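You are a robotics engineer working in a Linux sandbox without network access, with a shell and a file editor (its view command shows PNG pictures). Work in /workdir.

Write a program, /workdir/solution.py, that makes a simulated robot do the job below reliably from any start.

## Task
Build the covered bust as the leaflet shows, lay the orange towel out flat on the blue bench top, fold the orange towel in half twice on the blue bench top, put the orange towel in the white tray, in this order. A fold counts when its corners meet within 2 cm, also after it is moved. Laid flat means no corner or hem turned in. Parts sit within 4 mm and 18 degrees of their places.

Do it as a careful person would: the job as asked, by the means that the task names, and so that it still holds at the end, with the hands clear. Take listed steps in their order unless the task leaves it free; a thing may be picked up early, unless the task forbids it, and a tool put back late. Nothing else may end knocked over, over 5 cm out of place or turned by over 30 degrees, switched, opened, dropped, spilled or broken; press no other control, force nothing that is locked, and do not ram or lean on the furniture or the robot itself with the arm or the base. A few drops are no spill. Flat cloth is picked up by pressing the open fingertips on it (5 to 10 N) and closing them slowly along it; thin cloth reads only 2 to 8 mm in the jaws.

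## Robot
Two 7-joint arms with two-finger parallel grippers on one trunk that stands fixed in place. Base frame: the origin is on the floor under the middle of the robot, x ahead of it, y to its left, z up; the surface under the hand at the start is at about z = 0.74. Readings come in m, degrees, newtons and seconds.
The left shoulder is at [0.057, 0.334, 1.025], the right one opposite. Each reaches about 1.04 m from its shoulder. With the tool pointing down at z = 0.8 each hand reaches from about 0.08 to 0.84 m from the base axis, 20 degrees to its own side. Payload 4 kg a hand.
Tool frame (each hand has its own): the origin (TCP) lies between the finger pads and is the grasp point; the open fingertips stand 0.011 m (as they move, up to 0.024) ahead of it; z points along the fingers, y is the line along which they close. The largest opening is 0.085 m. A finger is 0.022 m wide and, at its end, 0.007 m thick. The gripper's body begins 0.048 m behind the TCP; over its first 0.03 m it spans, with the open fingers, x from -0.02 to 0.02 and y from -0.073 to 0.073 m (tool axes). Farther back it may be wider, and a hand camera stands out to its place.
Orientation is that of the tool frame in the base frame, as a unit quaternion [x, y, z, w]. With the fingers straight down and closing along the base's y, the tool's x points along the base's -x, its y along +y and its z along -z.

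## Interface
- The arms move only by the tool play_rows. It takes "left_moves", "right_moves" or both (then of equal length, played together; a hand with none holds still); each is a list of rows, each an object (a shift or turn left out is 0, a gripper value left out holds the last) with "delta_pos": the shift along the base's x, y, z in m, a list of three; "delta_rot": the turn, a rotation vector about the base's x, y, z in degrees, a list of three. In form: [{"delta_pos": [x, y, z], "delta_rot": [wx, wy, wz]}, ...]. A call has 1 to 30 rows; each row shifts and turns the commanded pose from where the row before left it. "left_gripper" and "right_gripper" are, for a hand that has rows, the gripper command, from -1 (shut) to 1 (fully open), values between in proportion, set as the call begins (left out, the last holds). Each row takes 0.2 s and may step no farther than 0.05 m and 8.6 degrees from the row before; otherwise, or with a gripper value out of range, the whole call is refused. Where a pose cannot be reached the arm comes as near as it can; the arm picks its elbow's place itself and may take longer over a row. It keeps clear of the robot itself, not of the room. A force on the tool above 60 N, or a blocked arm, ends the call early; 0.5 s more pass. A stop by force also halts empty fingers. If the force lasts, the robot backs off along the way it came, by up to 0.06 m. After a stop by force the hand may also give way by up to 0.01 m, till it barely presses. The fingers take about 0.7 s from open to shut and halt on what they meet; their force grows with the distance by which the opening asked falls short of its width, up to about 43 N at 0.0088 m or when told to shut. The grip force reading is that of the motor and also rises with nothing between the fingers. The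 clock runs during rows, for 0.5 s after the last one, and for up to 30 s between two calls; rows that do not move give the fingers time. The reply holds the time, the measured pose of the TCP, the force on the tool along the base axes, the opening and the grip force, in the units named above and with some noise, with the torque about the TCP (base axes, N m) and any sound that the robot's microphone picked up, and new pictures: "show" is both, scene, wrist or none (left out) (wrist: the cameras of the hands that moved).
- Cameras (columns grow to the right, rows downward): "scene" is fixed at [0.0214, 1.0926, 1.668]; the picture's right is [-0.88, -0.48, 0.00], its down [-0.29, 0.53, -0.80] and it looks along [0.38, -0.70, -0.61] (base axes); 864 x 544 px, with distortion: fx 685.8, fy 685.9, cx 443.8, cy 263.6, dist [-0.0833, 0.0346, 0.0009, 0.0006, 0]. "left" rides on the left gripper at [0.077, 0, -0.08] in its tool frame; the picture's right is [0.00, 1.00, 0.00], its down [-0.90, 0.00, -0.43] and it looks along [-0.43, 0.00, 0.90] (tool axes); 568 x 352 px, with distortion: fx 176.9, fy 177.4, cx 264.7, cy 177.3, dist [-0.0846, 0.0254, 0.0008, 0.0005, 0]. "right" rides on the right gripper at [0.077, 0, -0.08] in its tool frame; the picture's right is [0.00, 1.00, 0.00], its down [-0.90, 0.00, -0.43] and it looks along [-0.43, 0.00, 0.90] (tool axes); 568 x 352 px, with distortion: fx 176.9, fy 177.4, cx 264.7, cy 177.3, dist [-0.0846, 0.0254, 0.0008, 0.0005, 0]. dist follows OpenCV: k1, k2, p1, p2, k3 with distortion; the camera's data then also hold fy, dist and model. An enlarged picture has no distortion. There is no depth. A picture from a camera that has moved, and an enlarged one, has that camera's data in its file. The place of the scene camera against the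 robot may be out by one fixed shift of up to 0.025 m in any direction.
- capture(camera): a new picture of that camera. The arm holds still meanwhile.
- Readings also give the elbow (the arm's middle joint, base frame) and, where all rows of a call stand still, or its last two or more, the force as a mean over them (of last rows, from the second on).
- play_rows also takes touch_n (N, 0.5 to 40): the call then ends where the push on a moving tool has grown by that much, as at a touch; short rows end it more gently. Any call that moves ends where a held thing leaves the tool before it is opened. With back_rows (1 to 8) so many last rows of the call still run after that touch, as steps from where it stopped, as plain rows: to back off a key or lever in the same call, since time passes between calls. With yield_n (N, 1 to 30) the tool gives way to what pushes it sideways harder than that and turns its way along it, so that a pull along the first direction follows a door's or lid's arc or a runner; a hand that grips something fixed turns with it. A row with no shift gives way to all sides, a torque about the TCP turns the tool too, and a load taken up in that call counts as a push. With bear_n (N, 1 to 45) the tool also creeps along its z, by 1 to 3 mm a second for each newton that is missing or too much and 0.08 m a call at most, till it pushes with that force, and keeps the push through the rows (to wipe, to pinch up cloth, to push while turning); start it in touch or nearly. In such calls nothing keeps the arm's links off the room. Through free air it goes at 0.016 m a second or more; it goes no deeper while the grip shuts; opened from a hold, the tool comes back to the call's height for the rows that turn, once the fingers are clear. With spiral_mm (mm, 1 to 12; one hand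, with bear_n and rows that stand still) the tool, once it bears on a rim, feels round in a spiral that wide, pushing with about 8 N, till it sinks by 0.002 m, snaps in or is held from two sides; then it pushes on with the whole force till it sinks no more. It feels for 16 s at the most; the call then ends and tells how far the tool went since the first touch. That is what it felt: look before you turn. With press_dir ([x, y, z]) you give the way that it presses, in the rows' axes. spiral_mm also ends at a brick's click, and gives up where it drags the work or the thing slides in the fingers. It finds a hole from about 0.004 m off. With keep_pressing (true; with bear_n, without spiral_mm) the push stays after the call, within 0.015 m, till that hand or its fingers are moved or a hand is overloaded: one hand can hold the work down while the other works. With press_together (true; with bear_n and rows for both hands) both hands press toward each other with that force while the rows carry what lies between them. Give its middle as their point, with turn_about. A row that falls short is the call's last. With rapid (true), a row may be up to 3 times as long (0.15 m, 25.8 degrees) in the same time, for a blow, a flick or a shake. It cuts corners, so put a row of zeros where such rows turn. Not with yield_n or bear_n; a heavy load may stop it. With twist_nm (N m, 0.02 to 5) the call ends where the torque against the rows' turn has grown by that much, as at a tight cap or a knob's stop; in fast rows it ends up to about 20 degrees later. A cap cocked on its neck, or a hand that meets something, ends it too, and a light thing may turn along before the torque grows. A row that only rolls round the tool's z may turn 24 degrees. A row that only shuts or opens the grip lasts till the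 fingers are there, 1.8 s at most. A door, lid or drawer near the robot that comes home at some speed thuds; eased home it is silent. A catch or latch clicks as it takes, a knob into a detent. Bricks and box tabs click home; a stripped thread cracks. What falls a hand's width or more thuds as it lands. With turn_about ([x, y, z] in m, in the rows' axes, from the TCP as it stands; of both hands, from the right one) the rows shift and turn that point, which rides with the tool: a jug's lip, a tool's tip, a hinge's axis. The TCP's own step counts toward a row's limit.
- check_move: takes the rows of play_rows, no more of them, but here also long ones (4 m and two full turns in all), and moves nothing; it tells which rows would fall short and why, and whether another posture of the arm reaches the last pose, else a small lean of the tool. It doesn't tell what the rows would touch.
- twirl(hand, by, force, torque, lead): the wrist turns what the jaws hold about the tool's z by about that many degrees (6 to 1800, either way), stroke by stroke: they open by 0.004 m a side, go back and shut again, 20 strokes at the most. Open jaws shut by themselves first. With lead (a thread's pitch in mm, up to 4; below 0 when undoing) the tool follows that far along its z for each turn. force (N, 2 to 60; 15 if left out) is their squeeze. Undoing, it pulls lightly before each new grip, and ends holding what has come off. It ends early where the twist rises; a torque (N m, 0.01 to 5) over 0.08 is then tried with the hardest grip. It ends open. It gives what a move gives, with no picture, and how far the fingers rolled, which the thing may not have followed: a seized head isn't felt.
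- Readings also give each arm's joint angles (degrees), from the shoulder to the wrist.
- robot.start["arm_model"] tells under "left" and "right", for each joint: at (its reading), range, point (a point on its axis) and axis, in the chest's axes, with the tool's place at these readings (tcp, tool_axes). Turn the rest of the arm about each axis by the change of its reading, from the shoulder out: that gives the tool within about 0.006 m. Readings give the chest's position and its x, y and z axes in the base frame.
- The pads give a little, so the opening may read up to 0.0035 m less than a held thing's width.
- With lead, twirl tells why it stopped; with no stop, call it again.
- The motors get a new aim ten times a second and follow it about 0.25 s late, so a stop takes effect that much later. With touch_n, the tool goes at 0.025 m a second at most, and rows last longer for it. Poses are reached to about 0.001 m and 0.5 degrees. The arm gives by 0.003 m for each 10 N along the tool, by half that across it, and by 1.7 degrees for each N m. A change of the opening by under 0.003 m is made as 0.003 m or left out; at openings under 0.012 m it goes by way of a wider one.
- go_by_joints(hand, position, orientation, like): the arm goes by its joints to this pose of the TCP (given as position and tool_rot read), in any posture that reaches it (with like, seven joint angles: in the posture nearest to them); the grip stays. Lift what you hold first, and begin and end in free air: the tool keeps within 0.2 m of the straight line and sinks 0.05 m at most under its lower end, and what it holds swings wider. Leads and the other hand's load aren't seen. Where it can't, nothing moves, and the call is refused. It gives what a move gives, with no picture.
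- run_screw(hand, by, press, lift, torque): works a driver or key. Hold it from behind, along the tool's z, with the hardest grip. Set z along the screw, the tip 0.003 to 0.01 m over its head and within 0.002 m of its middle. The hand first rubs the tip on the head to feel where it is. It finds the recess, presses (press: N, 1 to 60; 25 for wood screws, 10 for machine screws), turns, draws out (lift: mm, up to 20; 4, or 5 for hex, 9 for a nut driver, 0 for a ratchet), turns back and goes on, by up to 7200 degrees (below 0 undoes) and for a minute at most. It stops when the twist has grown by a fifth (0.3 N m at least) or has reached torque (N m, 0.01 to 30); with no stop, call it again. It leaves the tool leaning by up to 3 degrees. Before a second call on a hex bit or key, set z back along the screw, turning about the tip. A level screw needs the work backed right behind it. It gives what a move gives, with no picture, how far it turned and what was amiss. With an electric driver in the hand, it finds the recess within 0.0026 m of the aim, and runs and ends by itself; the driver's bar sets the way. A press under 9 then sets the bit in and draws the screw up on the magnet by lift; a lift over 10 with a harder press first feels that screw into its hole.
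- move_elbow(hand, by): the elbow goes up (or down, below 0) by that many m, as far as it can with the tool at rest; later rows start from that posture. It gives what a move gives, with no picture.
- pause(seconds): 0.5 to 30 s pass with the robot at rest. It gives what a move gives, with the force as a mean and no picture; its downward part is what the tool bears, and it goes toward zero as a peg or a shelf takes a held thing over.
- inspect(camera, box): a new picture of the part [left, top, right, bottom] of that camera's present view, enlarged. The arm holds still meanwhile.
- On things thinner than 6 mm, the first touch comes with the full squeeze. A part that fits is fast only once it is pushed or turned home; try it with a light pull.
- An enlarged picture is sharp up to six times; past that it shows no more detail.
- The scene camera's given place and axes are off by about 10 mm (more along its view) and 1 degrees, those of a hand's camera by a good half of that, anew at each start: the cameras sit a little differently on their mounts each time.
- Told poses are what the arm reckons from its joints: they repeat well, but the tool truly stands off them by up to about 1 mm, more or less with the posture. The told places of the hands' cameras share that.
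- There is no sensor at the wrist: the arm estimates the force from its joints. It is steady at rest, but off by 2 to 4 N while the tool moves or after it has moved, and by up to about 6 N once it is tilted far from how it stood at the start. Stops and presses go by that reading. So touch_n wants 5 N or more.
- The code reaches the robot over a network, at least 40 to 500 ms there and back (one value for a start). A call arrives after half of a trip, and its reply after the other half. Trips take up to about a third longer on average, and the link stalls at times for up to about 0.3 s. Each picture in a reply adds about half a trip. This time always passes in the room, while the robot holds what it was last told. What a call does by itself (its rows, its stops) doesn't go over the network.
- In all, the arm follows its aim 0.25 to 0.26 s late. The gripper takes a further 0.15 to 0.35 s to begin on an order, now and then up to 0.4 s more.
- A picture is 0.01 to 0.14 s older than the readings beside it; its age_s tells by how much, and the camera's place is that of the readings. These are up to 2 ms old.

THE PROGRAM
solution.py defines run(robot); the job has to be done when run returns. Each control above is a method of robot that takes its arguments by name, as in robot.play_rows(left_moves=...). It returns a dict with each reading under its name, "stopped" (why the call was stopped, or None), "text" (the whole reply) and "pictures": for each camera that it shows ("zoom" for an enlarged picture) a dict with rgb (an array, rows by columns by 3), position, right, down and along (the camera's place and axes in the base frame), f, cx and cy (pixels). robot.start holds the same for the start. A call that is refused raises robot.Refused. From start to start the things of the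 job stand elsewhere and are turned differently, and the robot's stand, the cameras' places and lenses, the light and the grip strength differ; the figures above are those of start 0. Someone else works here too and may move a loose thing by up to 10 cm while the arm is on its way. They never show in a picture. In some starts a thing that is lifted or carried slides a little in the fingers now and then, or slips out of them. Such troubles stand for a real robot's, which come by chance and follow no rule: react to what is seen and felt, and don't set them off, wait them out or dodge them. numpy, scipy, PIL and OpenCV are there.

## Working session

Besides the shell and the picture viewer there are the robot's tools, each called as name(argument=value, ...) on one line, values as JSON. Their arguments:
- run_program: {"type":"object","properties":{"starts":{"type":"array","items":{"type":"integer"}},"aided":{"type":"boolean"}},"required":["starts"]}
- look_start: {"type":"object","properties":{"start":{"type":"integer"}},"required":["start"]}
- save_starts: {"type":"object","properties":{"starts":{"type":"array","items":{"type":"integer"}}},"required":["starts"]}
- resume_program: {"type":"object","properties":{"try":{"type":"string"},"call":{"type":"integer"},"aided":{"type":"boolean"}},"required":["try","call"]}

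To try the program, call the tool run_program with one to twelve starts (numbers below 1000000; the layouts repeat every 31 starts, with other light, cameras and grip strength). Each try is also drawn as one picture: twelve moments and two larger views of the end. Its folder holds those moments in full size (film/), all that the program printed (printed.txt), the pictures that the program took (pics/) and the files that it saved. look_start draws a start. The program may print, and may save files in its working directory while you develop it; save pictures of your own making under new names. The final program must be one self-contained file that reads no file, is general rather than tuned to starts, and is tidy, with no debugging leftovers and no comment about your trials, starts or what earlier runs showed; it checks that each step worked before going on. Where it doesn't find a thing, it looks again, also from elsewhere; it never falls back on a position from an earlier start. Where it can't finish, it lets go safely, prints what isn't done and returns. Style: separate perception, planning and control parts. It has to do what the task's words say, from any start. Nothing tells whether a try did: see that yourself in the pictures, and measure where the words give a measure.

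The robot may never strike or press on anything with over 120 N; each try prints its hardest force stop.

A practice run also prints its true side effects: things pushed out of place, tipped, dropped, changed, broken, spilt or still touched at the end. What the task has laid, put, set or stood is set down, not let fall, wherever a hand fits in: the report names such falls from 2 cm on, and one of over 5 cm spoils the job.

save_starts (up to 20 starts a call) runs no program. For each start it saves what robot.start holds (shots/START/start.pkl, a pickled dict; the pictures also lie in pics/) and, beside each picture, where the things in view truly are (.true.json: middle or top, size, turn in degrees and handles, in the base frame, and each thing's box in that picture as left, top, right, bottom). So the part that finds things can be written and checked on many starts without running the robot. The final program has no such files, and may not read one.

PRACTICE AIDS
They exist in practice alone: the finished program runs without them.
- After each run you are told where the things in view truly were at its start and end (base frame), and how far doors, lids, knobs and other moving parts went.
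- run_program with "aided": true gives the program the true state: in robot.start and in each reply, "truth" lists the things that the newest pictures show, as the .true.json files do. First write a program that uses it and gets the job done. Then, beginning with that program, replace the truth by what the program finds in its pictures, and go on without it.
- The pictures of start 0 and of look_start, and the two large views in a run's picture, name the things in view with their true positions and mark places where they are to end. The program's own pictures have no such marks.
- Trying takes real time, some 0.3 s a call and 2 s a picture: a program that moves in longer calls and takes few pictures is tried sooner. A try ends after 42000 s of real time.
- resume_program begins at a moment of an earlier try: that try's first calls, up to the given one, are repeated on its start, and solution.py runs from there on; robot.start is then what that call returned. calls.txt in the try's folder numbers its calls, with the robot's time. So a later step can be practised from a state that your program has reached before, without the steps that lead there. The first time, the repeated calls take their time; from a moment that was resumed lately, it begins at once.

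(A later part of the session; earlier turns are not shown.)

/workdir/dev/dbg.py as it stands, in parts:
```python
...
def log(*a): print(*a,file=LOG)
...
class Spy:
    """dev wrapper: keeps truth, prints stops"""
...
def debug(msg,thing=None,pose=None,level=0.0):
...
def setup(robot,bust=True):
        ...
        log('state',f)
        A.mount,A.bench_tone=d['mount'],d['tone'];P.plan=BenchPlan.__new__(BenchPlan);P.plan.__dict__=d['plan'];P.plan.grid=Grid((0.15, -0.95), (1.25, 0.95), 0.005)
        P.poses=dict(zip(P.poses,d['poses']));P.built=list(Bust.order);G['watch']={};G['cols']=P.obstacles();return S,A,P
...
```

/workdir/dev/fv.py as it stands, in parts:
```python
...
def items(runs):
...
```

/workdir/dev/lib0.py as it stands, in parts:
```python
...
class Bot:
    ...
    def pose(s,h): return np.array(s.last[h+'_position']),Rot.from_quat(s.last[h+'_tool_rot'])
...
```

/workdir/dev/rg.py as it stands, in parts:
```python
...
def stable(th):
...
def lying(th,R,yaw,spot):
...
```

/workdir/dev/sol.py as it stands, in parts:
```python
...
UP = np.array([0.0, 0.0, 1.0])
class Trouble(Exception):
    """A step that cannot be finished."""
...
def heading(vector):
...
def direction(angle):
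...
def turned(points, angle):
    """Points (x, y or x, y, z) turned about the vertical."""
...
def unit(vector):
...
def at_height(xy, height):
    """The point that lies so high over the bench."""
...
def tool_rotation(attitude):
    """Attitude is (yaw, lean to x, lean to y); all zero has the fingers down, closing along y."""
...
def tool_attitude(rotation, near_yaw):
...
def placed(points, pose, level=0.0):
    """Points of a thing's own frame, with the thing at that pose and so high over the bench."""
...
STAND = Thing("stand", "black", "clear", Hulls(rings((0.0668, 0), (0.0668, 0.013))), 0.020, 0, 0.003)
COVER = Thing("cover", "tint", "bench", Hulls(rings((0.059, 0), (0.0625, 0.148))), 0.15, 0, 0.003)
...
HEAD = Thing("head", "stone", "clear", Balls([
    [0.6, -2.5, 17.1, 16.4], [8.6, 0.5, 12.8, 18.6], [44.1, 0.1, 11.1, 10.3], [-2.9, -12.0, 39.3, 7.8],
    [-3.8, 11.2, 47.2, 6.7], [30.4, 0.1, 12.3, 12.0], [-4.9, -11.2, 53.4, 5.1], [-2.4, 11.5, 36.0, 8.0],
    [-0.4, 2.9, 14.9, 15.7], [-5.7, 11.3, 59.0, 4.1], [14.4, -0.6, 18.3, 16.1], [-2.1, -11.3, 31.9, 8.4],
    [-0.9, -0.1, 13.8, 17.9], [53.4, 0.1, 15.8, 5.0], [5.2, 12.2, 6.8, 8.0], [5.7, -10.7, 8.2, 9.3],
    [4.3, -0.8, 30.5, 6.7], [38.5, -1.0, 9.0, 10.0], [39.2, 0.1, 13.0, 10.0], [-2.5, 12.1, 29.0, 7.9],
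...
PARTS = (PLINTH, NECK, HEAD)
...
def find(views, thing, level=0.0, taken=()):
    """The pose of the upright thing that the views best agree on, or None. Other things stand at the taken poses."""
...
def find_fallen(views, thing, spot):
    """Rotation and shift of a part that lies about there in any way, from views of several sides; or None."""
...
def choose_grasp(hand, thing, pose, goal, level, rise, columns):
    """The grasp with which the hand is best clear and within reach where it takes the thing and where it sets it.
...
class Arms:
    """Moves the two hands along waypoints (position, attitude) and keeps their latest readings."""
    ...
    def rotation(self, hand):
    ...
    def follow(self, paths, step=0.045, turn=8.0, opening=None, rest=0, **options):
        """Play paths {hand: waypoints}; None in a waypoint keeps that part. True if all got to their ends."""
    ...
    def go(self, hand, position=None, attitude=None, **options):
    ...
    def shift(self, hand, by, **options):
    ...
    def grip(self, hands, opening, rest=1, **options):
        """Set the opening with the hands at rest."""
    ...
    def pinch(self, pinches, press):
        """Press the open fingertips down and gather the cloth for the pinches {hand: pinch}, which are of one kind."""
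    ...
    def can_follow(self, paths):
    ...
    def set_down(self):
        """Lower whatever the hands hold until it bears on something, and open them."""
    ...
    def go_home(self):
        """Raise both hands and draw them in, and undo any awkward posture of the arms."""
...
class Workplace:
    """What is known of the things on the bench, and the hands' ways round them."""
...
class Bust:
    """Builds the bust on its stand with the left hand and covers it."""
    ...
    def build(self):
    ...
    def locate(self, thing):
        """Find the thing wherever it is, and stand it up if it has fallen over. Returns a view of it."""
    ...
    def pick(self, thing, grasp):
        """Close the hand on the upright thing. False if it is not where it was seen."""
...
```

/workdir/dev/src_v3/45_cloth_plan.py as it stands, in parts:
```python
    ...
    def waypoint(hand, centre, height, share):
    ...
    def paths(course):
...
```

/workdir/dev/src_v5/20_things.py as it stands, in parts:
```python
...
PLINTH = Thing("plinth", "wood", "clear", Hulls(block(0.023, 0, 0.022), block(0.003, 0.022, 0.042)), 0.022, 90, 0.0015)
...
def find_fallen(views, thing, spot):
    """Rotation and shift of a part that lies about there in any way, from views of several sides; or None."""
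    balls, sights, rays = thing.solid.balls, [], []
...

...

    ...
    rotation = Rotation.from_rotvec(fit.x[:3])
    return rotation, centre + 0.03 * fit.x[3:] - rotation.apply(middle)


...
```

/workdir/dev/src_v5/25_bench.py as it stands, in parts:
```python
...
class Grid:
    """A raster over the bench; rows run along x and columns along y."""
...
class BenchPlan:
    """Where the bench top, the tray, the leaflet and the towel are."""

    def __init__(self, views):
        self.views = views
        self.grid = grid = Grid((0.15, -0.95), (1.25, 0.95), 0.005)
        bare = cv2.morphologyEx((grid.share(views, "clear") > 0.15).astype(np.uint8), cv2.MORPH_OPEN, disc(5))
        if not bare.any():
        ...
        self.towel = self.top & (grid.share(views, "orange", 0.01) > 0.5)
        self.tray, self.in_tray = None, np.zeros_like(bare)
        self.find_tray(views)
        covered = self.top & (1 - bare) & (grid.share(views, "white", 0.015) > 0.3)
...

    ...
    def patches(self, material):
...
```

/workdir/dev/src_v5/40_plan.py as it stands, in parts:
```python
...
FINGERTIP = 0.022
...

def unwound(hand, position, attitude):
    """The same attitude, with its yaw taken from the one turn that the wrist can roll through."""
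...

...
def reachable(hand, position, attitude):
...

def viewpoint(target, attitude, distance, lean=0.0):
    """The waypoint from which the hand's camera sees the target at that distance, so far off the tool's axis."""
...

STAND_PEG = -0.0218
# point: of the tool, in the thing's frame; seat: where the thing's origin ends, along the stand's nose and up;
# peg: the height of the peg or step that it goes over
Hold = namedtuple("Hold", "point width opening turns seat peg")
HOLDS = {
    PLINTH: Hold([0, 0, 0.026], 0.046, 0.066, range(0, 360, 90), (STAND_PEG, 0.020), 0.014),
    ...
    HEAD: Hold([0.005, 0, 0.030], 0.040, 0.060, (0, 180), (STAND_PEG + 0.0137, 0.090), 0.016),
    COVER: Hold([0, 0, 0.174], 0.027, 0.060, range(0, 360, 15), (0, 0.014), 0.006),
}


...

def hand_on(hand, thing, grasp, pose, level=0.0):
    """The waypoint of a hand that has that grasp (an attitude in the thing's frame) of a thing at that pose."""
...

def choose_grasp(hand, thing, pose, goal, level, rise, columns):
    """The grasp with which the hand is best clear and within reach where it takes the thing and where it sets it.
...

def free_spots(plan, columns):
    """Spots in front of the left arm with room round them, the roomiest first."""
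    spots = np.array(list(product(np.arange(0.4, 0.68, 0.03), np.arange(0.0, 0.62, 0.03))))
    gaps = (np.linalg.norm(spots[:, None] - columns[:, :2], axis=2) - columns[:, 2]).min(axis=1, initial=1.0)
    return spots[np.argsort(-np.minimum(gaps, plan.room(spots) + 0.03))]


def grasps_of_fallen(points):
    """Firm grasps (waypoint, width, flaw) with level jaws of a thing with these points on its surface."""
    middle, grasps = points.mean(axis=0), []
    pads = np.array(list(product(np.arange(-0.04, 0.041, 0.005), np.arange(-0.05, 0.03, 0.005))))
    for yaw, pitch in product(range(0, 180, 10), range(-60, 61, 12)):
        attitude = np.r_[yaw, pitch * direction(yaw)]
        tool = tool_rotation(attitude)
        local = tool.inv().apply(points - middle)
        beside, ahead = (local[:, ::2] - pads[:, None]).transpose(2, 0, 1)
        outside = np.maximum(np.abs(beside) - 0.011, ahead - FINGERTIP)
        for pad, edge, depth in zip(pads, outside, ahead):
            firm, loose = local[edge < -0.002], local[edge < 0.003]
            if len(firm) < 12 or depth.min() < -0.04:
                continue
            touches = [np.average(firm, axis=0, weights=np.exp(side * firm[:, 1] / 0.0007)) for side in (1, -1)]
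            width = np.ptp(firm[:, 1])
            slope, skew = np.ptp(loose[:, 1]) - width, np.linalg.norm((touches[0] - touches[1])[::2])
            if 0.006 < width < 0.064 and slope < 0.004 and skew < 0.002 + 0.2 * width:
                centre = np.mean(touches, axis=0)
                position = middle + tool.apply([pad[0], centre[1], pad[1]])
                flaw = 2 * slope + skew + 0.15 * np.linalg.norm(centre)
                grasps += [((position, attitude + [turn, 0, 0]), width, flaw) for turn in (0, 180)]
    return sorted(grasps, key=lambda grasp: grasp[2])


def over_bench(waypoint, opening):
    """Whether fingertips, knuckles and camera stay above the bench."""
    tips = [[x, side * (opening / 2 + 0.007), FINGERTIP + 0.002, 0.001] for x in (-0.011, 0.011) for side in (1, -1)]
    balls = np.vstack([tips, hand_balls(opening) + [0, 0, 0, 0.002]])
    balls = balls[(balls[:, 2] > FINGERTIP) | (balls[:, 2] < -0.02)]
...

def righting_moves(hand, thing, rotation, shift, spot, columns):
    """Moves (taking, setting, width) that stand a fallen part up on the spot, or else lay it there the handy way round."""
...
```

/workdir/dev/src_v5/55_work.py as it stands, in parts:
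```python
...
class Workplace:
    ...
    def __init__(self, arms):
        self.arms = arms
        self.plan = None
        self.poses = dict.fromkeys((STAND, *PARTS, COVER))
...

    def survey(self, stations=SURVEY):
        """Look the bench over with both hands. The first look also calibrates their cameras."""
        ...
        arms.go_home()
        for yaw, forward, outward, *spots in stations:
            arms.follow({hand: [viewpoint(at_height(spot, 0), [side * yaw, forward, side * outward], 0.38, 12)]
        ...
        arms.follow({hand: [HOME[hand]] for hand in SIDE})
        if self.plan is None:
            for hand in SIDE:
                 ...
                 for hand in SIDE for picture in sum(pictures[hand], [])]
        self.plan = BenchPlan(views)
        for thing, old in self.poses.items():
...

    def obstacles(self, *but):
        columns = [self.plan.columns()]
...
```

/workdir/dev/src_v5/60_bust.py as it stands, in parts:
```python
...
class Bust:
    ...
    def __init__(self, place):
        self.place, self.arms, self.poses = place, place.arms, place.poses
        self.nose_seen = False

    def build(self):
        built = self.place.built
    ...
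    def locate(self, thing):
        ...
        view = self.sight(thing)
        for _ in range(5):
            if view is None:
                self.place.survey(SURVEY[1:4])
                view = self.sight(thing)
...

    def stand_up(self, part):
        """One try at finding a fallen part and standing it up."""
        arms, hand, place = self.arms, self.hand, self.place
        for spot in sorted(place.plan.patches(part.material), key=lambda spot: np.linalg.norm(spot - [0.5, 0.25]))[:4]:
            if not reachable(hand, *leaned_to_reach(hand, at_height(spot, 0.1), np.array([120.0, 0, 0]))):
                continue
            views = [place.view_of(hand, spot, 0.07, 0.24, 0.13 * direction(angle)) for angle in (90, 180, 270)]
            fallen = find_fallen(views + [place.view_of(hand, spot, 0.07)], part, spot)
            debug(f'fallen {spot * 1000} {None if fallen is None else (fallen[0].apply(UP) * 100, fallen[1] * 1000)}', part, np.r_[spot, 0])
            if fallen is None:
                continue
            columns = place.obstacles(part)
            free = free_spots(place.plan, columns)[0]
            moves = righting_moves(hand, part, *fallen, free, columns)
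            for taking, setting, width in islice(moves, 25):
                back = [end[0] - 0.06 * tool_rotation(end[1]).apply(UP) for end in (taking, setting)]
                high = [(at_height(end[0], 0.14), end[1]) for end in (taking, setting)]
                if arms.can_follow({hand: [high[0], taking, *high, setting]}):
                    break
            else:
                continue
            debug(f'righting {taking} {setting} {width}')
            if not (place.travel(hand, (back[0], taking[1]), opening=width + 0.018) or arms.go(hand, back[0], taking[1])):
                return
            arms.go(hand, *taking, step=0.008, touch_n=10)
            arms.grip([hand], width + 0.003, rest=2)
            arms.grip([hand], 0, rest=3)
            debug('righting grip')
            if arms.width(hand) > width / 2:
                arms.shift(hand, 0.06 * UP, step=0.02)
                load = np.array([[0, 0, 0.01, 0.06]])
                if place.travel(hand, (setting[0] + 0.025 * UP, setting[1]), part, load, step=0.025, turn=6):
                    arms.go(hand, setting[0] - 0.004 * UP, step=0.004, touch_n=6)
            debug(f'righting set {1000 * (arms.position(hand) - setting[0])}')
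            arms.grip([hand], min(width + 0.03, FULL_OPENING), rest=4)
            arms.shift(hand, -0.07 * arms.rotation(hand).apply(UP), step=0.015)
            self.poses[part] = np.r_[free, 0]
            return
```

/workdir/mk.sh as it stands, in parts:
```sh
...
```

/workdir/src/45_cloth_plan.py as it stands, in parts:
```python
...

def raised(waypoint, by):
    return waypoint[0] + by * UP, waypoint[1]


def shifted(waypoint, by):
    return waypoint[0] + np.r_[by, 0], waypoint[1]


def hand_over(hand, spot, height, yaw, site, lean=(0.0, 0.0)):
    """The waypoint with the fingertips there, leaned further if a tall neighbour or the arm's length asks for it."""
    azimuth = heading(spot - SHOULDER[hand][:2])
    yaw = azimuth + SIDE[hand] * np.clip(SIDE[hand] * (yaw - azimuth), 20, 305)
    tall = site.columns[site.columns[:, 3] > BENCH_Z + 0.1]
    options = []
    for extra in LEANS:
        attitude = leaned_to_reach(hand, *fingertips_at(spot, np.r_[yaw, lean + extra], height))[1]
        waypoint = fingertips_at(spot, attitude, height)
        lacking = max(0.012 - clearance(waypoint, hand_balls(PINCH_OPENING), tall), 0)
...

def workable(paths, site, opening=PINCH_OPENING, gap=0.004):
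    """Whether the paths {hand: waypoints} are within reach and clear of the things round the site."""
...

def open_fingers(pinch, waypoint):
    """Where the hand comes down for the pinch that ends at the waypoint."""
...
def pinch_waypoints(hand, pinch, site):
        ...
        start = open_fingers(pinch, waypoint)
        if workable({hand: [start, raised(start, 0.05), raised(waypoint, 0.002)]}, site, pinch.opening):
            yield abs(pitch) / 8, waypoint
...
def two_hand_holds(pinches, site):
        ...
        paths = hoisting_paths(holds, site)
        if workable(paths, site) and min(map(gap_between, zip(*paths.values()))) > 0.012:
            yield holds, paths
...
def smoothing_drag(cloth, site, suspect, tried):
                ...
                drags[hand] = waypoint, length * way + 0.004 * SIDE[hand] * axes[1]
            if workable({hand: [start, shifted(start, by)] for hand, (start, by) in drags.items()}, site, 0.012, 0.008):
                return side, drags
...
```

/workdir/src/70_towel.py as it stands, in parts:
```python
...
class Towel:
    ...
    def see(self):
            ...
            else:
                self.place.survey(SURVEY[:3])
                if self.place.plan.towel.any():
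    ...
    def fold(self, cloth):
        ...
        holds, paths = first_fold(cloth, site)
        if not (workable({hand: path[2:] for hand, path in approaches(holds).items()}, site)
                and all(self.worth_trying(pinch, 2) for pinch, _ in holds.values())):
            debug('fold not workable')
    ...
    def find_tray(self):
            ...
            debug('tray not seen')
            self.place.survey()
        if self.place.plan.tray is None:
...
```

```bash
cd /workdir; cat > /tmp/e2.py <<'EOF'
import sys,re; sys.path.insert(0,'tools')
from ed import sub
s=open('src/45_cloth_plan.py').read()
i=s.index('def workable(');j=s.index('def open_fingers')
s=s[:i]+s[j:]
open('src/45_cloth_plan.py','w').write(s)
sub('src/45_cloth_plan.py',
 ('raised(waypoint, 0.002)]}, site, pinch.opening)','raised(waypoint, 0.002)]}, site.columns, pinch.opening)'),
 ('workable(paths, site)','workable(paths, site.columns, PINCH_OPENING)'),
 ('in drags.items()}, site, 0.012, 0.008)','in drags.items()}, site.columns, 0.012, 0.008)'),
 ('''def raised(waypoint, by):
    return waypoint[0] + by * UP, waypoint[1]


def shifted(waypoint, by):
    return waypoint[0] + np.r_[by, 0], waypoint[1]


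''',''))
sub('src/70_towel.py',('approaches(holds).items()}, site)\n','approaches(holds).items()}, site.columns, PINCH_OPENING)\n'),
 ('self.place.survey(SURVEY[:3])','self.place.survey()'))
sub('src/40_plan.py',
 ('def unwound(','''def raised(waypoint, by):
    return waypoint[0] + by * UP, waypoint[1]


def shifted(waypoint, by):
    return waypoint[0] + np.r_[by, 0], waypoint[1]


def drawn_back(waypoint, by):
    return waypoint[0] - by * tool_rotation(waypoint[1]).apply(UP), waypoint[1]


def upright_over(hand, waypoint):
    return leaned_to_reach(hand, waypoint[0] + 0.12 * UP, waypoint[1] * [1, 0, 0])


def unwound('''),
 ('def viewpoint(','''def workable(paths, columns, opening, gap=0.004):
    """Whether the paths {hand: waypoints} are within reach and clear of the obstacles."""
    return all(all(reachable(hand, *waypoint) for waypoint in path)
               and all(clearance(waypoint, hand_balls(opening), columns) > gap
                       for leg in zip(path, path[1:]) for waypoint in between(*leg, 4))
               for hand, path in paths.items())


def viewpoint('''),
 (('def grasps_of_fallen','def over_bench'),'''def grasps_of_fallen(points):
    """Grasps (waypoint, width) with level jaws of a thing with these points on its surface, the firmest first."""
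    middle, grasps = points.mean(axis=0), []
    pads = np.array(list(product(np.arange(-0.04, 0.041, 0.005), np.arange(-0.05, 0.03, 0.005))))
    for yaw, pitch in product(range(0, 180, 10), range(-60, 61, 12)):
        attitude = np.r_[yaw, pitch * direction(yaw)]
        tool = tool_rotation(attitude)
        local = tool.inv().apply(points - middle)
        askew = tool.inv().apply([[*direction(yaw + 90 + turn), 0] for turn in (-12, 0, 12)])
        beside, ahead = (local[:, ::2] - pads[:, None]).transpose(2, 0, 1)
        outside = np.maximum(np.abs(beside) - 0.011, ahead - FINGERTIP)
        for pad, edge, depth in zip(pads, outside, ahead):
            firm, loose = local[edge < -0.002], local[edge < 0.003]
            if len(firm) < 12 or depth.min() < -0.04:
                continue
            touches = [np.average(firm, axis=0, weights=np.exp(side * firm[:, 1] / 0.0007)) for side in (1, -1)]
            width = np.ptp(firm[:, 1])
            slope, skew = np.ptp(loose[:, 1]) - width, np.linalg.norm((touches[0] - touches[1])[::2])
            twist = width - np.ptp(firm @ askew.T, axis=0).min()  # by so much the jaws could close if the thing turned
            if 0.006 < width < 0.052 and slope < 0.004 and skew < 0.002 + 0.2 * width:
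                centre = np.mean(touches, axis=0)
                position = middle + tool.apply([pad[0], centre[1], pad[1]])
                flaw = 2 * slope + skew + 5 * twist + 0.15 * np.linalg.norm(centre)
                grasps += [(flaw, (position, attitude + [turn, 0, 0]), width) for turn in (0, 180)]
    grasps = sorted((grasp for grasp in grasps if over_bench(grasp[1], grasp[2] + SLACK)), key=lambda grasp: grasp[0])
    return [(waypoint, width) for flaw, waypoint, width in grasps if flaw < grasps[0][0] + 0.006]


'''),
 (('def righting_moves',None),'''def righting_moves(hand, thing, rotation, shift, spots, columns):
    """Moves (taking, setting, width) that stand a fallen part up on one of the spots, or else lay it there the handy way round."""
    def handy(waypoint, width):
        path = [upright_over(hand, waypoint), drawn_back(waypoint, 0.05), waypoint, raised(waypoint, 0.05)]
        return workable({hand: path}, columns, width + SLACK, 0.008)

    surface = thing.solid.surface()
    grasps = grasps_of_fallen(rotation.apply(surface) + shift)
    for goal in (Rotation.identity(), rotation):
        change, level, done = goal * rotation.inv(), -goal.apply(surface)[:, 2].min(), set()
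        for (position, attitude), width in grasps:
            point, grasp = change.apply(position - shift), tool_attitude(change * tool_rotation(attitude), 0)
            if (tuple(attitude) in done or np.linalg.norm(grasp[1:]) > 68
                    or not over_bench(hand_at(hand, point, grasp, np.zeros(3), level), width + SLACK)):
                continue
            done.add(tuple(attitude))
            taking = position, unwound(hand, position, attitude)
            for spot in spots if handy(taking, width) else ():
                yaws = [heading(SHOULDER[hand][:2] - spot) - heading(rotation.apply(UP))] if goal is rotation else range(0, 360, 30)
                settings = [hand_at(hand, point, grasp, np.r_[spot, yaw], level) for yaw in yaws]
                settings = [setting for setting in settings if handy(setting, width)]
                if settings:
                    yield taking, max(settings, key=lambda end: end[1][1:] @ (spot - SHOULDER[hand][:2])), width
                    break


'''),
 (('def hand_on(','def choose_grasp'),'''def hand_at(hand, point, grasp, pose, level=0.0):
    """The waypoint of a hand that holds a thing at that pose; its point and grasp (an attitude) are in the thing's frame."""
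    position = placed(point, pose, level)
    return position, unwound(hand, position, np.r_[grasp[0] + pose[2], turned(grasp[1:], pose[2])])


def hand_on(hand, thing, grasp, pose, level=0.0):
    return hand_at(hand, HOLDS[thing].point, grasp, pose, level)


'''),
 ('STAND_PEG = -0.0218\n','STAND_PEG = -0.0218\nSLACK = 0.018  # how much wider than a fallen part the jaws open\n'))
sub('src/25_bench.py',
 ('''    def __init__(self, views):
        self.views = views
        self.grid = grid = Grid((0.15, -0.95), (1.25, 0.95), 0.005)
''','''    def __init__(self):
        self.grid = Grid((0.15, -0.95), (1.25, 0.95), 0.005)
        self.views = self.top = self.towel = self.leaflet = self.tray = None
        self.in_tray = np.zeros(self.grid.shape, np.uint8)

    def update(self, views):
        self.views, grid = views, self.grid
'''),
 ('        self.tray, self.in_tray = None, np.zeros_like(bare)\n',''))
sub('src/55_work.py',
 ('self.plan = None','self.plan = BenchPlan()'),
 ('def survey(self, stations=SURVEY):','def survey(self):'),('in stations:','in SURVEY:'),
 ('if self.plan is None:','if self.plan.views is None:'),
 (('        self.plan = BenchPlan(views)','    def obstacles'),'''        self.plan.update(views)
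        for thing, old in self.poses.items():
            found = None if thing in self.built else find(views, thing)
            if found is not None:
                self.poses[thing] = np.r_[found[:2], old[2]] if thing is STAND and old is not None else found
                debug('surveyed', thing, self.poses[thing])

'''))
sub('src/60_bust.py',
 ('        self.nose_seen = False\n','        self.nose_seen = False\n        self.tried = []  # the waypoints at which fallen parts have been taken\n'),
 (('        for _ in range(5):\n            if view is None:','        if view is None:\n            raise'),'''        for _ in range(6):
            if view is None:
                self.poses[thing] = self.poses[thing] if thing is STAND else None
                self.place.survey()
                view = self.sight(thing)
            if view is None and thing in PARTS:
                self.poses[thing] = None
                self.stand_up(thing)
                view = self.sight(thing)
'''),
 (('    def stand_up',None),'''    def stand_up(self, part):
        """One try at finding a fallen part and standing it up."""
        hand, place = self.hand, self.place
        known = [pose[:2] for other, pose in self.poses.items() if other in PARTS and pose is not None and other not in place.built]
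        for spot in sorted(place.plan.patches(part.material), key=lambda spot: (
                any(np.linalg.norm(spot - other) < 0.04 for other in known), np.linalg.norm(spot - [0.5, 0.25])))[:4]:
            if not reachable(hand, *leaned_to_reach(hand, at_height(spot, 0.1), np.array([120.0, 0, 0]))):
                continue
            views = [place.view_of(hand, spot, 0.07, 0.24, 0.13 * direction(angle)) for angle in (90, 180, 270)]
            fallen = find_fallen(views + [place.view_of(hand, spot, 0.07)], part, spot)
            debug(f'fallen {spot * 1000} {None if fallen is None else (fallen[0].apply(UP) * 100, fallen[1] * 1000)}', part, np.r_[spot, 0])
            if fallen is None:
                continue
            self.arms.go_home()
            columns = place.obstacles(part)
            for taking, setting, width in islice(righting_moves(hand, part, *fallen, free_spots(place.plan, columns)[:60:10], columns), 40):
                path = [waypoint for end in (taking, setting) for waypoint in (upright_over(hand, end), end, upright_over(hand, end))]
                anew = all(np.linalg.norm(taking[0] - position) > 0.01 or np.linalg.norm(taking[1] - attitude) > 15
                           for position, attitude in self.tried)
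                if anew and self.arms.can_follow({hand: path}):
                    self.tried.append(taking)
                    self.turn_up(part, taking, setting, width)
                    return

    def turn_up(self, part, taking, setting, width):
        """Take the fallen part and set it down at the other waypoint; if the hand cannot get there, lay it back."""
        arms, hand, place = self.arms, self.hand, self.place
        debug(f'righting {1000 * taking[0]} {taking[1]} {1000 * setting[0]} {setting[1]} {1000 * width:.0f}')
        if not place.travel(hand, upright_over(hand, taking), opening=width + SLACK):
            return
        if arms.go(hand, *drawn_back(taking, 0.05), step=0.015, turn=5) and arms.go(hand, *taking, step=0.008, touch_n=10):
            arms.grip([hand], width + 0.003, rest=2)
            arms.grip([hand], 0, rest=3)
        debug('righting grip')
        for end in (setting, taking):
            if not width / 2 < arms.width(hand) < width + 0.006:
                break
            arms.follow({hand: [raised(arms.waypoint(hand), 0.05), upright_over(hand, arms.waypoint(hand))]}, step=0.02, turn=6)
            if (place.travel(hand, upright_over(hand, end), part, np.array([[0, 0, 0.01, 0.06]]), step=0.025, turn=6)
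                    and arms.go(hand, *raised(end, 0.03), step=0.015, turn=5)):
                arms.go(hand, end[0] - 0.006 * UP, step=0.004, touch_n=6)
                self.poses[part] = np.r_[end[0][:2], 0]
                break
        else:
            arms.set_down()
        debug(f'righting set {1000 * (arms.position(hand) - setting[0])}')
        arms.grip([hand], width + SLACK, rest=4)
        arms.follow({hand: [drawn_back(arms.waypoint(hand), 0.06), upright_over(hand, arms.waypoint(hand))]}, step=0.015, turn=5)


'''))
EOF
python3 /tmp/e2.py; grep -n "workable(" src/*.py | cut -c1-170; sed -i 's/P.plan=BenchPlan.__new__(BenchPlan);/P.plan=BenchPlan();/; s/P.plan.__dict__=d\[.plan.\];/P.plan.__dict__.update(d["plan"],views=[]);/' dev/dbg.py; ./mk.sh
cat > dev/rg2.py <<'EOF'
from rg import *
rng=np.random.default_rng(0)
cols=np.vstack([columns_of(STAND,np.array([.665,.19,0])),columns_of(COVER,np.array([.6,.42,0])),columns_of(HEAD,np.array([.45,.15,0]))])
spots=np.array([[.48,.3],[.51,.27],[.45,.33],[.45,.48],[.48,.24],[.58,.05]])
for th in PARTS:
    for w,n,R in list(stable(th))[:5]:
      for yaw in (0,90,200):
        spot=np.array([.47,.32]) if yaw else np.array([.72,.33])
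        R2,s=lying(th,R,yaw,spot);t=time.time();m=list(islice(righting_moves('left',th,R2,s,spots,cols),3))
        def f(m): 
            up=(tool_rotation(m[1][1])*tool_rotation(m[0][1]).inv()*R2).apply(UP)[2]>.99
            return f"{'UP ' if up else 'lay'} w{1000*m[2]:.0f} {np.round(m[0][1])} -> {m[1][0][:2]*100} {np.round(m[1][1])}"
        print(th.name,np.round(w*10),yaw,f'{time.time()-t:.0f}s',len(m),f(m[0]) if m else None,flush=True)
EOF
cd dev; python3 rg2.py
```

```text
src/40_plan.py:103:def workable(paths, columns, opening, gap=0.004):
src/40_plan.py:245:        return workable({hand: path}, columns, width + SLACK, 0.008)
src/45_cloth_plan.py:69:        if workable({hand: [start, raised(start, 0.05), raised(waypoint, 0.002)]}, site.columns, pinch.opening):
src/45_cloth_plan.py:154:        if workable(paths, site.columns, PINCH_OPENING) and min(map(gap_between, zip(*paths.values()))) > 0.012:
src/45_cloth_plan.py:171:        if workable(paths, site.columns, PINCH_OPENING):
src/45_cloth_plan.py:186:        if workable(paths, site.columns, PINCH_OPENING):
src/45_cloth_plan.py:239:            if workable({hand: [start, shifted(start, by)] for hand, (start, by) in drags.items()}, site.columns, 0.012, 0.008):
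src/70_towel.py:259:        if not (workable({hand: path[2:] for hand, path in approaches(holds).items()}, site.columns, PINCH_OPENING)
plinth [ 7. -0.  7.] 0 5s 0 None
plinth [ 7. -0.  7.] 90 5s 3 lay w46 [90.  0. 24.] -> [48. 30.] [175. -24.   2.]
plinth [ 7. -0.  7.] 200 5s 1 lay w46 [200.  23.   8.] -> [47.7 30. ] [175.  24.  -2.]
plinth [-0. 10. -0.] 0 6s 3 lay w22 [90.  0.  0.] -> [46.9 30.1] [265.   0.   0.]
plinth [-0. 10. -0.] 90 6s 3 lay w46 [90.  0. 24.] -> [47.  30.1] [175. -24.   2.]
plinth [-0. 10. -0.] 200 6s 3 UP  w46 [20. 23.  8.] -> [47.5 30.8] [120.  33. -57.]
plinth [10.  0. -0.] 0 6s 3 lay w22 [90.  0. 12.] -> [47.  30.7] [265.  -1. -12.]
plinth [10.  0. -0.] 90 6s 3 lay w46 [90.  0.  0.] -> [45.8 30.2] [175.   0.   0.]
plinth [10.  0. -0.] 200 6s 3 UP  w46 [20. 23.  8.] -> [47.4 31. ] [120.  33. -57.]
plinth [  0. -10.   0.] 0 6s 3 lay w22 [90.  0. 12.] -> [47.1 32.3] [265.  -1. -12.]
plinth [  0. -10.   0.] 90 6s 3 lay w46 [90.  0. 24.] -> [47.  30.1] [175. -24.   2.]
plinth [  0. -10.   0.] 200 6s 3 UP  w46 [20. 23.  8.] -> [47.3 31.2] [120.  33. -57.]
plinth [-7. -0.  7.] 0 5s 0 None
plinth [-7. -0.  7.] 90 5s 3 lay w46 [90.  0. 24.] -> [47.6 30. ] [175. -24.   2.]
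plinth [-7. -0.  7.] 200 5s 1 lay w46 [200.  23.   8.] -> [48.6 30. ] [175.  24.  -2.]
neck [ 8. -6. -1.] 0 5s 3 lay w49 [90.  0.  0.] -> [45.6 29.3] [265.   0.   0.]
neck [ 8. -6. -1.] 90 5s 3 UP  w34 [110.  16. -45.] -> [47.3 28.9] [122.  -1.  42.]
neck [ 8. -6. -1.] 200 5s 3 UP  w37 [30. 21. 12.] -> [47.6 31.9] [120.  20. -59.]
neck [-3. -9.  1.] 0 5s 3 lay w50 [260.   8.  47.] -> [42.8 34.2] [ 79.  -9. -47.]
neck [-3. -9.  1.] 90 5s 3 UP  w39 [290.  12. -34.] -> [47.9 32.2] [142.  32. -56.]
neck [-3. -9.  1.] 200 5s 3 UP  w39 [40. 28. 23.] -> [47.9 32.2] [142.  32. -56.]
neck [-10.   0.   3.] 0 5s 2 lay w51 [90.  0.  0.] -> [45.  30.2] [265.   0.   0.]
neck [-10.   0.   3.] 90 5s 3 lay w37 [90.  0. 12.] -> [45.3 30.2] [175. -12.   1.]
neck [-10.   0.   3.] 200 5s 3 lay w37 [200.  11.   4.] -> [44.8 30.3] [175.  12.  -1.]
neck [-3.  9.  1.] 0 5s 3 lay w49 [90.  0. 12.] -> [45.5 31.5] [265.  -1. -12.]
neck [-3.  9.  1.] 90 5s 3 lay w43 [80.  4. 24.] -> [46.6 30.5] [165. -23.   6.]
neck [-3.  9.  1.] 200 5s 3 lay w49 [110.   4. -11.] -> [45.5 31.5] [ 85.  -1. -12.]
neck [ 7.  8. -0.] 0 5s 3 lay w48 [270.   0.  48.] -> [42.6 35.8] [ 89.  -0. -48.]
neck [ 7.  8. -0.] 90 5s 3 lay w41 [ 80.  -2. -12.] -> [45.2 30.7] [165.  12.  -3.]
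neck [ 7.  8. -0.] 200 5s 3 lay w41 [190.  12.   2.] -> [45.2 30.7] [165.  12.  -3.]
head [ 3. -9.  2.] 0 4s 0 None
head [ 3. -9.  2.] 90 4s 3 lay w16 [90.  0. 36.] -> [44.7 30.1] [175. -36.   3.]
head [ 3. -9.  2.] 200 4s 3 lay w13 [190.   0.   0.] -> [42.5 30.6] [165.   0.   0.]
head [3. 9. 2.] 0 4s 3 lay w35 [80.  0.  0.] -> [46.7 32.1] [255.   0.   0.]
head [3. 9. 2.] 90 4s 3 UP  w15 [280.   6. -35.] -> [46.  28.3] [228.  52.  39.]
head [3. 9. 2.] 200 5s 3 lay w15 [210.   0.   0.] -> [42.9 30.3] [185.   0.   0.]
head [ 6. -0.  8.] 0 5s 3 lay w38 [ 20. -11.  -4.] -> [48.8 30.3] [195.  12.   3.]
head [ 6. -0.  8.] 90 5s 3 lay w40 [90.  0. 12.] -> [47.3 30. ] [175. -12.   1.]
head [ 6. -0.  8.] 200 5s 3 lay w39 [190.  24.   4.] -> [48.5 27.4] [162.  23.  -7.]
head [-10.  -0.   2.] 0 5s 3 lay w34 [80.  6. 35.] -> [43.3 34.1] [259.  -7. -35.]
head [-10.  -0.   2.] 90 4s 3 lay w39 [100.  10. -59.] -> [56.3  5.8] [161.  57. -19.]
head [-10.  -0.   2.] 200 4s 3 lay w38 [200.  23.   8.] -> [46.3 27.7] [172.  24.  -3.]
head [-8.  6.  1.] 0 4s 3 lay w34 [260.   8.  47.] -> [43.6 35.5] [ 79.  -9. -47.]
head [-8.  6.  1.] 90 4s 3 UP  w12 [100.  10. -59.] -> [45.6 29.4] [52. 28. 19.]
head [-8.  6.  1.] 200 4s 3 lay w34 [290. -21.  56.] -> [49.3 27.3] [262.   8.  59.]
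```

```bash
cd /workdir; cat > /tmp/e3.py <<'EOF'
import sys,re; sys.path.insert(0,'tools')
from ed import sub
sub('src/40_plan.py',
 (('def free_spots','def grasps_of_fallen'),'''def free_spots(plan, columns):
    """A few spots in front of the left arm with room round them, the roomiest first."""
    spots = np.array(list(product(np.arange(0.4, 0.74, 0.02), np.arange(0.0, 0.62, 0.02))))
    gaps = (np.linalg.norm(spots[:, None] - columns[:, :2], axis=2) - columns[:, 2]).min(axis=1, initial=1.0)
    room, chosen = np.minimum(gaps, plan.room(spots)), []
    for index in np.argsort(-room):
        if not chosen or room[index] > 0.06 and np.linalg.norm(spots[index] - chosen, axis=1).min() > 0.07:
            chosen.append(spots[index])
    return chosen[:8]


'''),
 ('''    """Grasps (waypoint, width) with level jaws of a thing with these points on its surface, the firmest first."""''',
  '''    """Grasps with level jaws of a thing with these points on its surface, the firmest first."""'''),
 ('''                grasps += [(flaw, (position, attitude + [turn, 0, 0]), width) for turn in (0, 180)]
    grasps = sorted((grasp for grasp in grasps if over_bench(grasp[1], grasp[2] + SLACK)), key=lambda grasp: grasp[0])
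    return [(waypoint, width) for flaw, waypoint, width in grasps if flaw < grasps[0][0] + 0.006]
''','''                grasps += [Grasp(position, attitude + [turn, 0, 0], width, flaw) for turn in (0, 180)]
    grasps = sorted(filter(over_bench, grasps), key=lambda grasp: grasp.flaw)
    return [grasp for grasp in grasps if grasp.flaw < grasps[0].flaw + 0.008]
'''),
 (('def over_bench',None),'''def over_bench(grasp):
    """Whether fingertips, knuckles and camera stay above the bench."""
    tips = [[x, side * ((grasp.width + SLACK) / 2 + 0.007), FINGERTIP + 0.002, 0.001] for x in (-0.011, 0.011) for side in (1, -1)]
    balls = np.vstack([tips, hand_balls(grasp.width + SLACK) + [0, 0, 0, 0.002]])
    balls = balls[(balls[:, 2] > FINGERTIP) | (balls[:, 2] < -0.02)]
    return (grasp.point[2] + tool_rotation(grasp.attitude).apply(balls[:, :3])[:, 2] - balls[:, 3]).min() > 0


def uprighted(grasps, points, up, left):
    """Pairs of a grasp and what becomes of it when the thing is turned upright but for so many degrees; one for each attitude."""
    change = Rotation.from_rotvec(unit(np.cross(up, UP)) * (np.arccos(up[2]) - np.radians(left)))
    foot, pairs = np.r_[change.apply(points).mean(axis=0)[:2], change.apply(points)[:, 2].min()], {}
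    for grasp in grasps:
        end = grasp._replace(point=change.apply(grasp.point) - foot, attitude=tool_attitude(change * tool_rotation(grasp.attitude), 0))
        if np.linalg.norm(end.attitude[1:]) < 70 and over_bench(end):
            pairs.setdefault(tuple(grasp.attitude), (grasp, end))
    return list(pairs.values())


def righting_moves(hand, points, up, spots, columns):
    """Moves (taking, setting, width) that stand a fallen part up on one of the spots, or else lay it where that can be done.

    The part has these points on its surface, and its top toward up. What lies upside down is turned on its side.
    """
    def handy(grasp, poses):
        for pose in poses:
            waypoint = hand_at(hand, grasp.point, grasp.attitude, pose)
            path = [upright_over(hand, waypoint), drawn_back(waypoint, 0.05), waypoint, raised(waypoint, 0.05)]
            if workable({hand: path}, columns, grasp.width + SLACK, 0.008):
                yield waypoint

    here, poses = np.r_[points.mean(axis=0)[:2], 0], [np.r_[spot, yaw] for spot in spots for yaw in range(0, 360, 30)]
    points = points - at_height(here, 0)
    grasps = grasps_of_fallen(points)
    pairs = [pair for left in ((0, 15) if up[2] > -0.5 else (75,)) for pair in uprighted(grasps, points, up, left)]
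    for start, end in pairs:
        for taking in handy(start, [here]):
            yield from ((taking, setting, start.width) for setting in islice(handy(end, poses), 0, 6, 2))
    starts = list(islice((start for start, end in pairs if any(handy(end, poses))), 6))
    poses.sort(key=lambda pose: -sum(any(handy(start, [pose])) for start in starts))
    for grasp in sorted(grasps, key=lambda grasp: grasp.flaw + 1e-4 * np.linalg.norm(grasp.attitude[1:]))[::3]:
        for taking in handy(grasp, [here]):
            yield from ((taking, setting, grasp.width) for setting in islice(handy(grasp, poses[:6]), 2))


'''),
 ('HOLDS = {','# point: of the tool, from the bench under the thing\'s middle; flaw: how far it is from a flat and central hold\nGrasp = namedtuple("Grasp", "point attitude width flaw")\nHOLDS = {'))
sub('src/60_bust.py',
 ('''            for taking, setting, width in islice(righting_moves(hand, part, *fallen, free_spots(place.plan, columns)[:60:10], columns), 40):''',
  '''            for taking, setting, width in islice(righting_moves(hand, *fallen, free_spots(place.plan, columns), columns), 60):'''),
 ('(fallen[0].apply(UP) * 100, fallen[1] * 1000)','(fallen[1] * 100, fallen[0].min(axis=0) * 1000)'))
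sub('src/20_things.py',
 ('"""Rotation and shift of a part that lies about there in any way, from views of several sides; or None."""',
  '"""The surface points of a part that lies about there in any way and the way to its top, from views of several sides; or None."""'),
 ('return rotation, centre + 0.03 * fit.x[3:] - rotation.apply(middle)','return rotation.apply(thing.solid.surface() - middle) + centre + 0.03 * fit.x[3:], rotation.apply(UP)'))
s=open('src/40_plan.py').read()
a=s.index("# point: of the tool, from the bench");b=s.index('HOLDS = {');g=s[a:b];s=s[:a]+s[b:]
s=s.replace('''range(0, 360, 15), (0, 0.014), 0.006),
}
''','''range(0, 360, 15), (0, 0.014), 0.006),
}
'''+g)
open('src/40_plan.py','w').write(s)
EOF
python3 /tmp/e3.py; ./mk.sh
cat > dev/rg2.py <<'EOF'
from rg import *
cols=np.vstack([columns_of(STAND,np.array([.665,.19,0])),columns_of(COVER,np.array([.6,.42,0])),columns_of(HEAD,np.array([.45,.15,0]))])
class Pl:
    def room(s,p): return np.minimum(np.minimum(p[:,0]-.36,.54-p[:,1]),np.linalg.norm(p-[.57,-.15],axis=1)-.1)
spots=free_spots(Pl(),cols);print(np.array(spots)*100)
for th in PARTS:
    for w,n,R in list(stable(th))[:5 if th is not PLINTH else 2]:
      for yaw in (0,90,200):
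        spot=np.array([.47,.32]) if yaw else np.array([.74,.33])
        R2,s=lying(th,R,yaw,spot);t=time.time();pts=R2.apply(th.solid.surface())+s;up=R2.apply(UP);o=''
        for k in range(4):
            m=next(righting_moves('left',pts,up,spots,cols),None)
            if m is None: o+=' NONE';break
            ch=tool_rotation(m[1][1])*tool_rotation(m[0][1]).inv();up2=ch.apply(up);pts=ch.apply(pts-m[0][0])+m[1][0]
            o+=f" | w{1000*m[2]:.0f} {np.round(m[0][1])}->{m[1][0][:2]*100}{np.round(m[1][1])} tilt {np.degrees(np.arccos(min(up2[2],1))):.0f}"
            if up2[2]>up[2]+.05: break
            up=up2
        print(th.name,np.round(w*10),yaw,f'{time.time()-t:.0f}s',o,flush=True)
EOF
cd dev; python3 rg2.py
```

```text
[[48. 28.]
 [72.  0.]
 [46.  2.]
 [56.  6.]
 [46. 36.]
 [64.  2.]
 [44. 44.]
 [72. 34.]]
plinth [ 7. -0.  7.] 0 4s  | w46 [180.   0.   0.]->[47.4 29. ][120.  30. -52.] tilt 75
plinth [ 7. -0.  7.] 90 4s  | w46 [270.   0.   0.]->[47.4 29. ][120.  30. -52.] tilt 75
plinth [ 7. -0.  7.] 200 4s  | w46 [20.  0.  0.]->[47.6 29.1][110.  21. -57.] tilt 75
plinth [-0. 10. -0.] 0 11s  | w46 [180.   0.   0.]->[48. 28.][300.   0.   0.] tilt 90 | w46 [120.  30. -52.]->[48.2 27.7][120. -15.  26.] tilt 0
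plinth [-0. 10. -0.] 90 5s  | w46 [270.  -0. -12.]->[47.6 28.8][120.  31. -55.] tilt 15
plinth [-0. 10. -0.] 200 5s  | w46 [20. 23.  8.]->[47.7 28.9][110.  23. -62.] tilt 0
neck [ 8. -6. -1.] 0 9s  | w8 [180.  12.   0.]->[42.2  1.6][  0. -12.   0.] tilt 86 | w8 [ 0. 24.  0.]->[48.  28.8][120.  31. -53.] tilt 0
neck [ 8. -6. -1.] 90 5s  | w34 [110.  16. -45.]->[48.1 26.5][128.  -5.  41.] tilt 0
neck [ 8. -6. -1.] 200 4s  | w37 [30. 21. 12.]->[47.1 30.3][117.  17. -60.] tilt 0
neck [-3. -9.  1.] 0 9s  | w42 [190.   0.   0.]->[46.   2.1][10.  0.  0.] tilt 98 | w42 [10. 35.  6.]->[47.1 29.8][125.  25. -57.] tilt 0
neck [-3. -9.  1.] 90 4s  | w39 [290.  12. -34.]->[47.9 29.7][129.  19. -61.] tilt 0
neck [-3. -9.  1.] 200 4s  | w39 [40. 28. 23.]->[47.4 29.5][149.  39. -51.] tilt 0
neck [-10.   0.   3.] 0 9s  | w37 [180.   0.   0.]->[47.8 28.4][300.   0.   0.] tilt 107 | w37 [120.  30. -52.]->[48.6 27. ][120. -24.  41.] tilt 0
neck [-10.   0.   3.] 90 10s  | w37 [90.  0.  0.]->[47.8 28.4][120.   0.   0.] tilt 107 | w37 [120.  30. -52.]->[48.6 27. ][120. -24.  41.] tilt 0
neck [-10.   0.   3.] 200 4s  | w37 [20. 23.  8.]->[47.5 29.3][110.  23. -64.] tilt 15
neck [-3.  9.  1.] 0 10s  | w42 [170.   0.   0.]->[48. 28.][290.   0.   0.] tilt 98 | w41 [290.  12. -34.]->[46.9 29.7][115.  37. -50.] tilt 0
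neck [-3.  9.  1.] 90 10s  | w42 [80.  0.  0.]->[48. 28.][110.   0.   0.] tilt 98 | w41 [290.  12. -34.]->[46.9 29.7][115.  37. -50.] tilt 0
neck [-3.  9.  1.] 200 10s  | w49 [110.   4. -11.]->[71.7  0.5][110.   4. -11.] tilt 98 | w41 [10. 35.  6.]->[47.2 29.8][105.  28. -56.] tilt 0
neck [ 7.  8. -0.] 0 10s  | w41 [170.   0.   0.]->[47.9 28. ][290.   0.   0.] tilt 89 | w41 [290.   8. -23.]->[47.1 29.6][113.  37. -54.] tilt 0
neck [ 7.  8. -0.] 90 5s  | w41 [260.  -2. -12.]->[47.2 29.5][111.  33. -53.] tilt 15
neck [ 7.  8. -0.] 200 5s  | w41 [190.  24.   4.]->[47.4 29.4][283.  22. -46.] tilt 15
head [ 3. -9.  2.] 0 9s  | w13 [170.   0.   0.]->[47.6 30.5][290.   0.   0.] tilt 102 | w16 [120.  30. -52.]->[50.1 25.6][120. -21.  36.] tilt 0
head [ 3. -9.  2.] 90 9s  | w13 [80.  0.  0.]->[47.6 30.5][110.   0.   0.] tilt 102 | w16 [120.  30. -52.]->[50.1 25.6][120. -21.  36.] tilt 0
head [ 3. -9.  2.] 200 4s  | w7 [30. 21. 12.]->[46.7 29.4][117.  17. -61.] tilt 15
head [3. 9. 2.] 0 9s  | w15 [190.   0.   0.]->[44.1  1.1][10.  0.  0.] tilt 100 | w16 [180.  60.   0.]->[51.1 27.3][180. -40.  -0.] tilt 0
head [3. 9. 2.] 90 4s  | w15 [280.   6. -35.]->[47.4 31. ][124.  26. -59.] tilt 0
head [3. 9. 2.] 200 4s  | w13 [40. 37. 31.]->[45.9 31.2][146.  29. -47.] tilt 0
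head [ 6. -0.  8.] 0 4s  | w39 [170.   0.   0.]->[47.3 26.7][230.  35.  60.] tilt 75
head [ 6. -0.  8.] 90 4s  | w39 [260.   0.   0.]->[48.1 26.5][260.   0.  70.] tilt 75
head [ 6. -0.  8.] 200 4s  | w39 [190.  24.   4.]->[47.5 29. ][283.  20. -42.] tilt 75
head [-10.  -0.   2.] 0 9s  | w40 [170.   0.   0.]->[43.8  0.7][200.   0.   0.] tilt 102 | w40 [210. -42. -24.]->[47.7 28.5][120.  27. -47.] tilt 0
head [-10.  -0.   2.] 90 4s  | w21 [280.   4. -24.]->[45.7 32.6][127.  27. -57.] tilt 15
head [-10.  -0.   2.] 200 4s  | w38 [20. 23.  8.]->[47.8 28.4][110.  22. -59.] tilt 15
head [-8.  6.  1.] 0 8s  | w34 [80.  2. 12.]->[49.2 26.3][170. -12.   2.] tilt 93 | w12 [100.  10. -59.]->[47.  25.7][122.  -9.  33.] tilt 0
head [-8.  6.  1.] 90 4s  | w12 [100.  10. -59.]->[47.  25.7][122.  -9.  33.] tilt 0
head [-8.  6.  1.] 200 4s  | w11 [20. 23.  8.]->[45.8 28. ][230.  44.  53.] tilt 0
```

```bash
cd /workdir; cat > dev/g2.py <<'EOF'

class Test(Bust):
    done=()
    def add(self,thing,goal):
        if thing in self.done or (thing is PLINTH and RNG.random()<0.6): self.done+=(thing,);return Bust.add(self,thing,goal)
        self.done+=(thing,);A,h,P=self.arms,self.hand,self.place
        self.locate(thing);grasp,goal,gap=choose_grasp(h,thing,self.poses[thing],goal,0.02,0.05,P.obstacles(thing,*P.built))
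        if not self.pick(thing,grasp): return
        if thing is COVER:
            A.shift(h,RNG.uniform(0.09,0.15)*UP,step=0.025);A.grip([h],0.06,rest=2);A.shift(h,0.1*UP);A.grip([h],0.06,rest=20);P.view_of(h,self.poses[COVER],0.2,0.4);A.robot.capture(camera='scene')
            log('COVER DROPPED',self.poses[COVER]*1000,TRUTH['clear dust cover'],TRUTH['blue bench top_top']['top']);raise Trouble('cover test')
        A.shift(h,0.045*UP,step=0.02);w=A.waypoint(h)
        for _ in range(50):
            e=(w[0],w[1]*[1,0,0]+np.r_[0,(70 if thing is PLINTH else 56)*direction(RNG.uniform(0,360))])
            if workable({h:[w,e]},P.obstacles(thing),0.08,0.01) and A.can_follow({h:[e]}): break
        else: e=w
        A.go(h,*e,turn=6);A.grip([h],0.08,rest=5);A.follow({h:[raised(e,0.06),raised(w,0.12)]});log(f'#{A.robot.n} TOPPLED',thing.name)
def run(robot):
    global RNG
    RNG=np.random.default_rng(int(abs(robot.start['right_position'][0])*1e4))
    S=Spy(robot);A=G['arms']=Arms(S);P=Workplace(A);P.survey()
    try: Test(P).build()
    except Trouble as e: log('END',e)
EOF
./mk.sh g2
```

```text
(no output)
```

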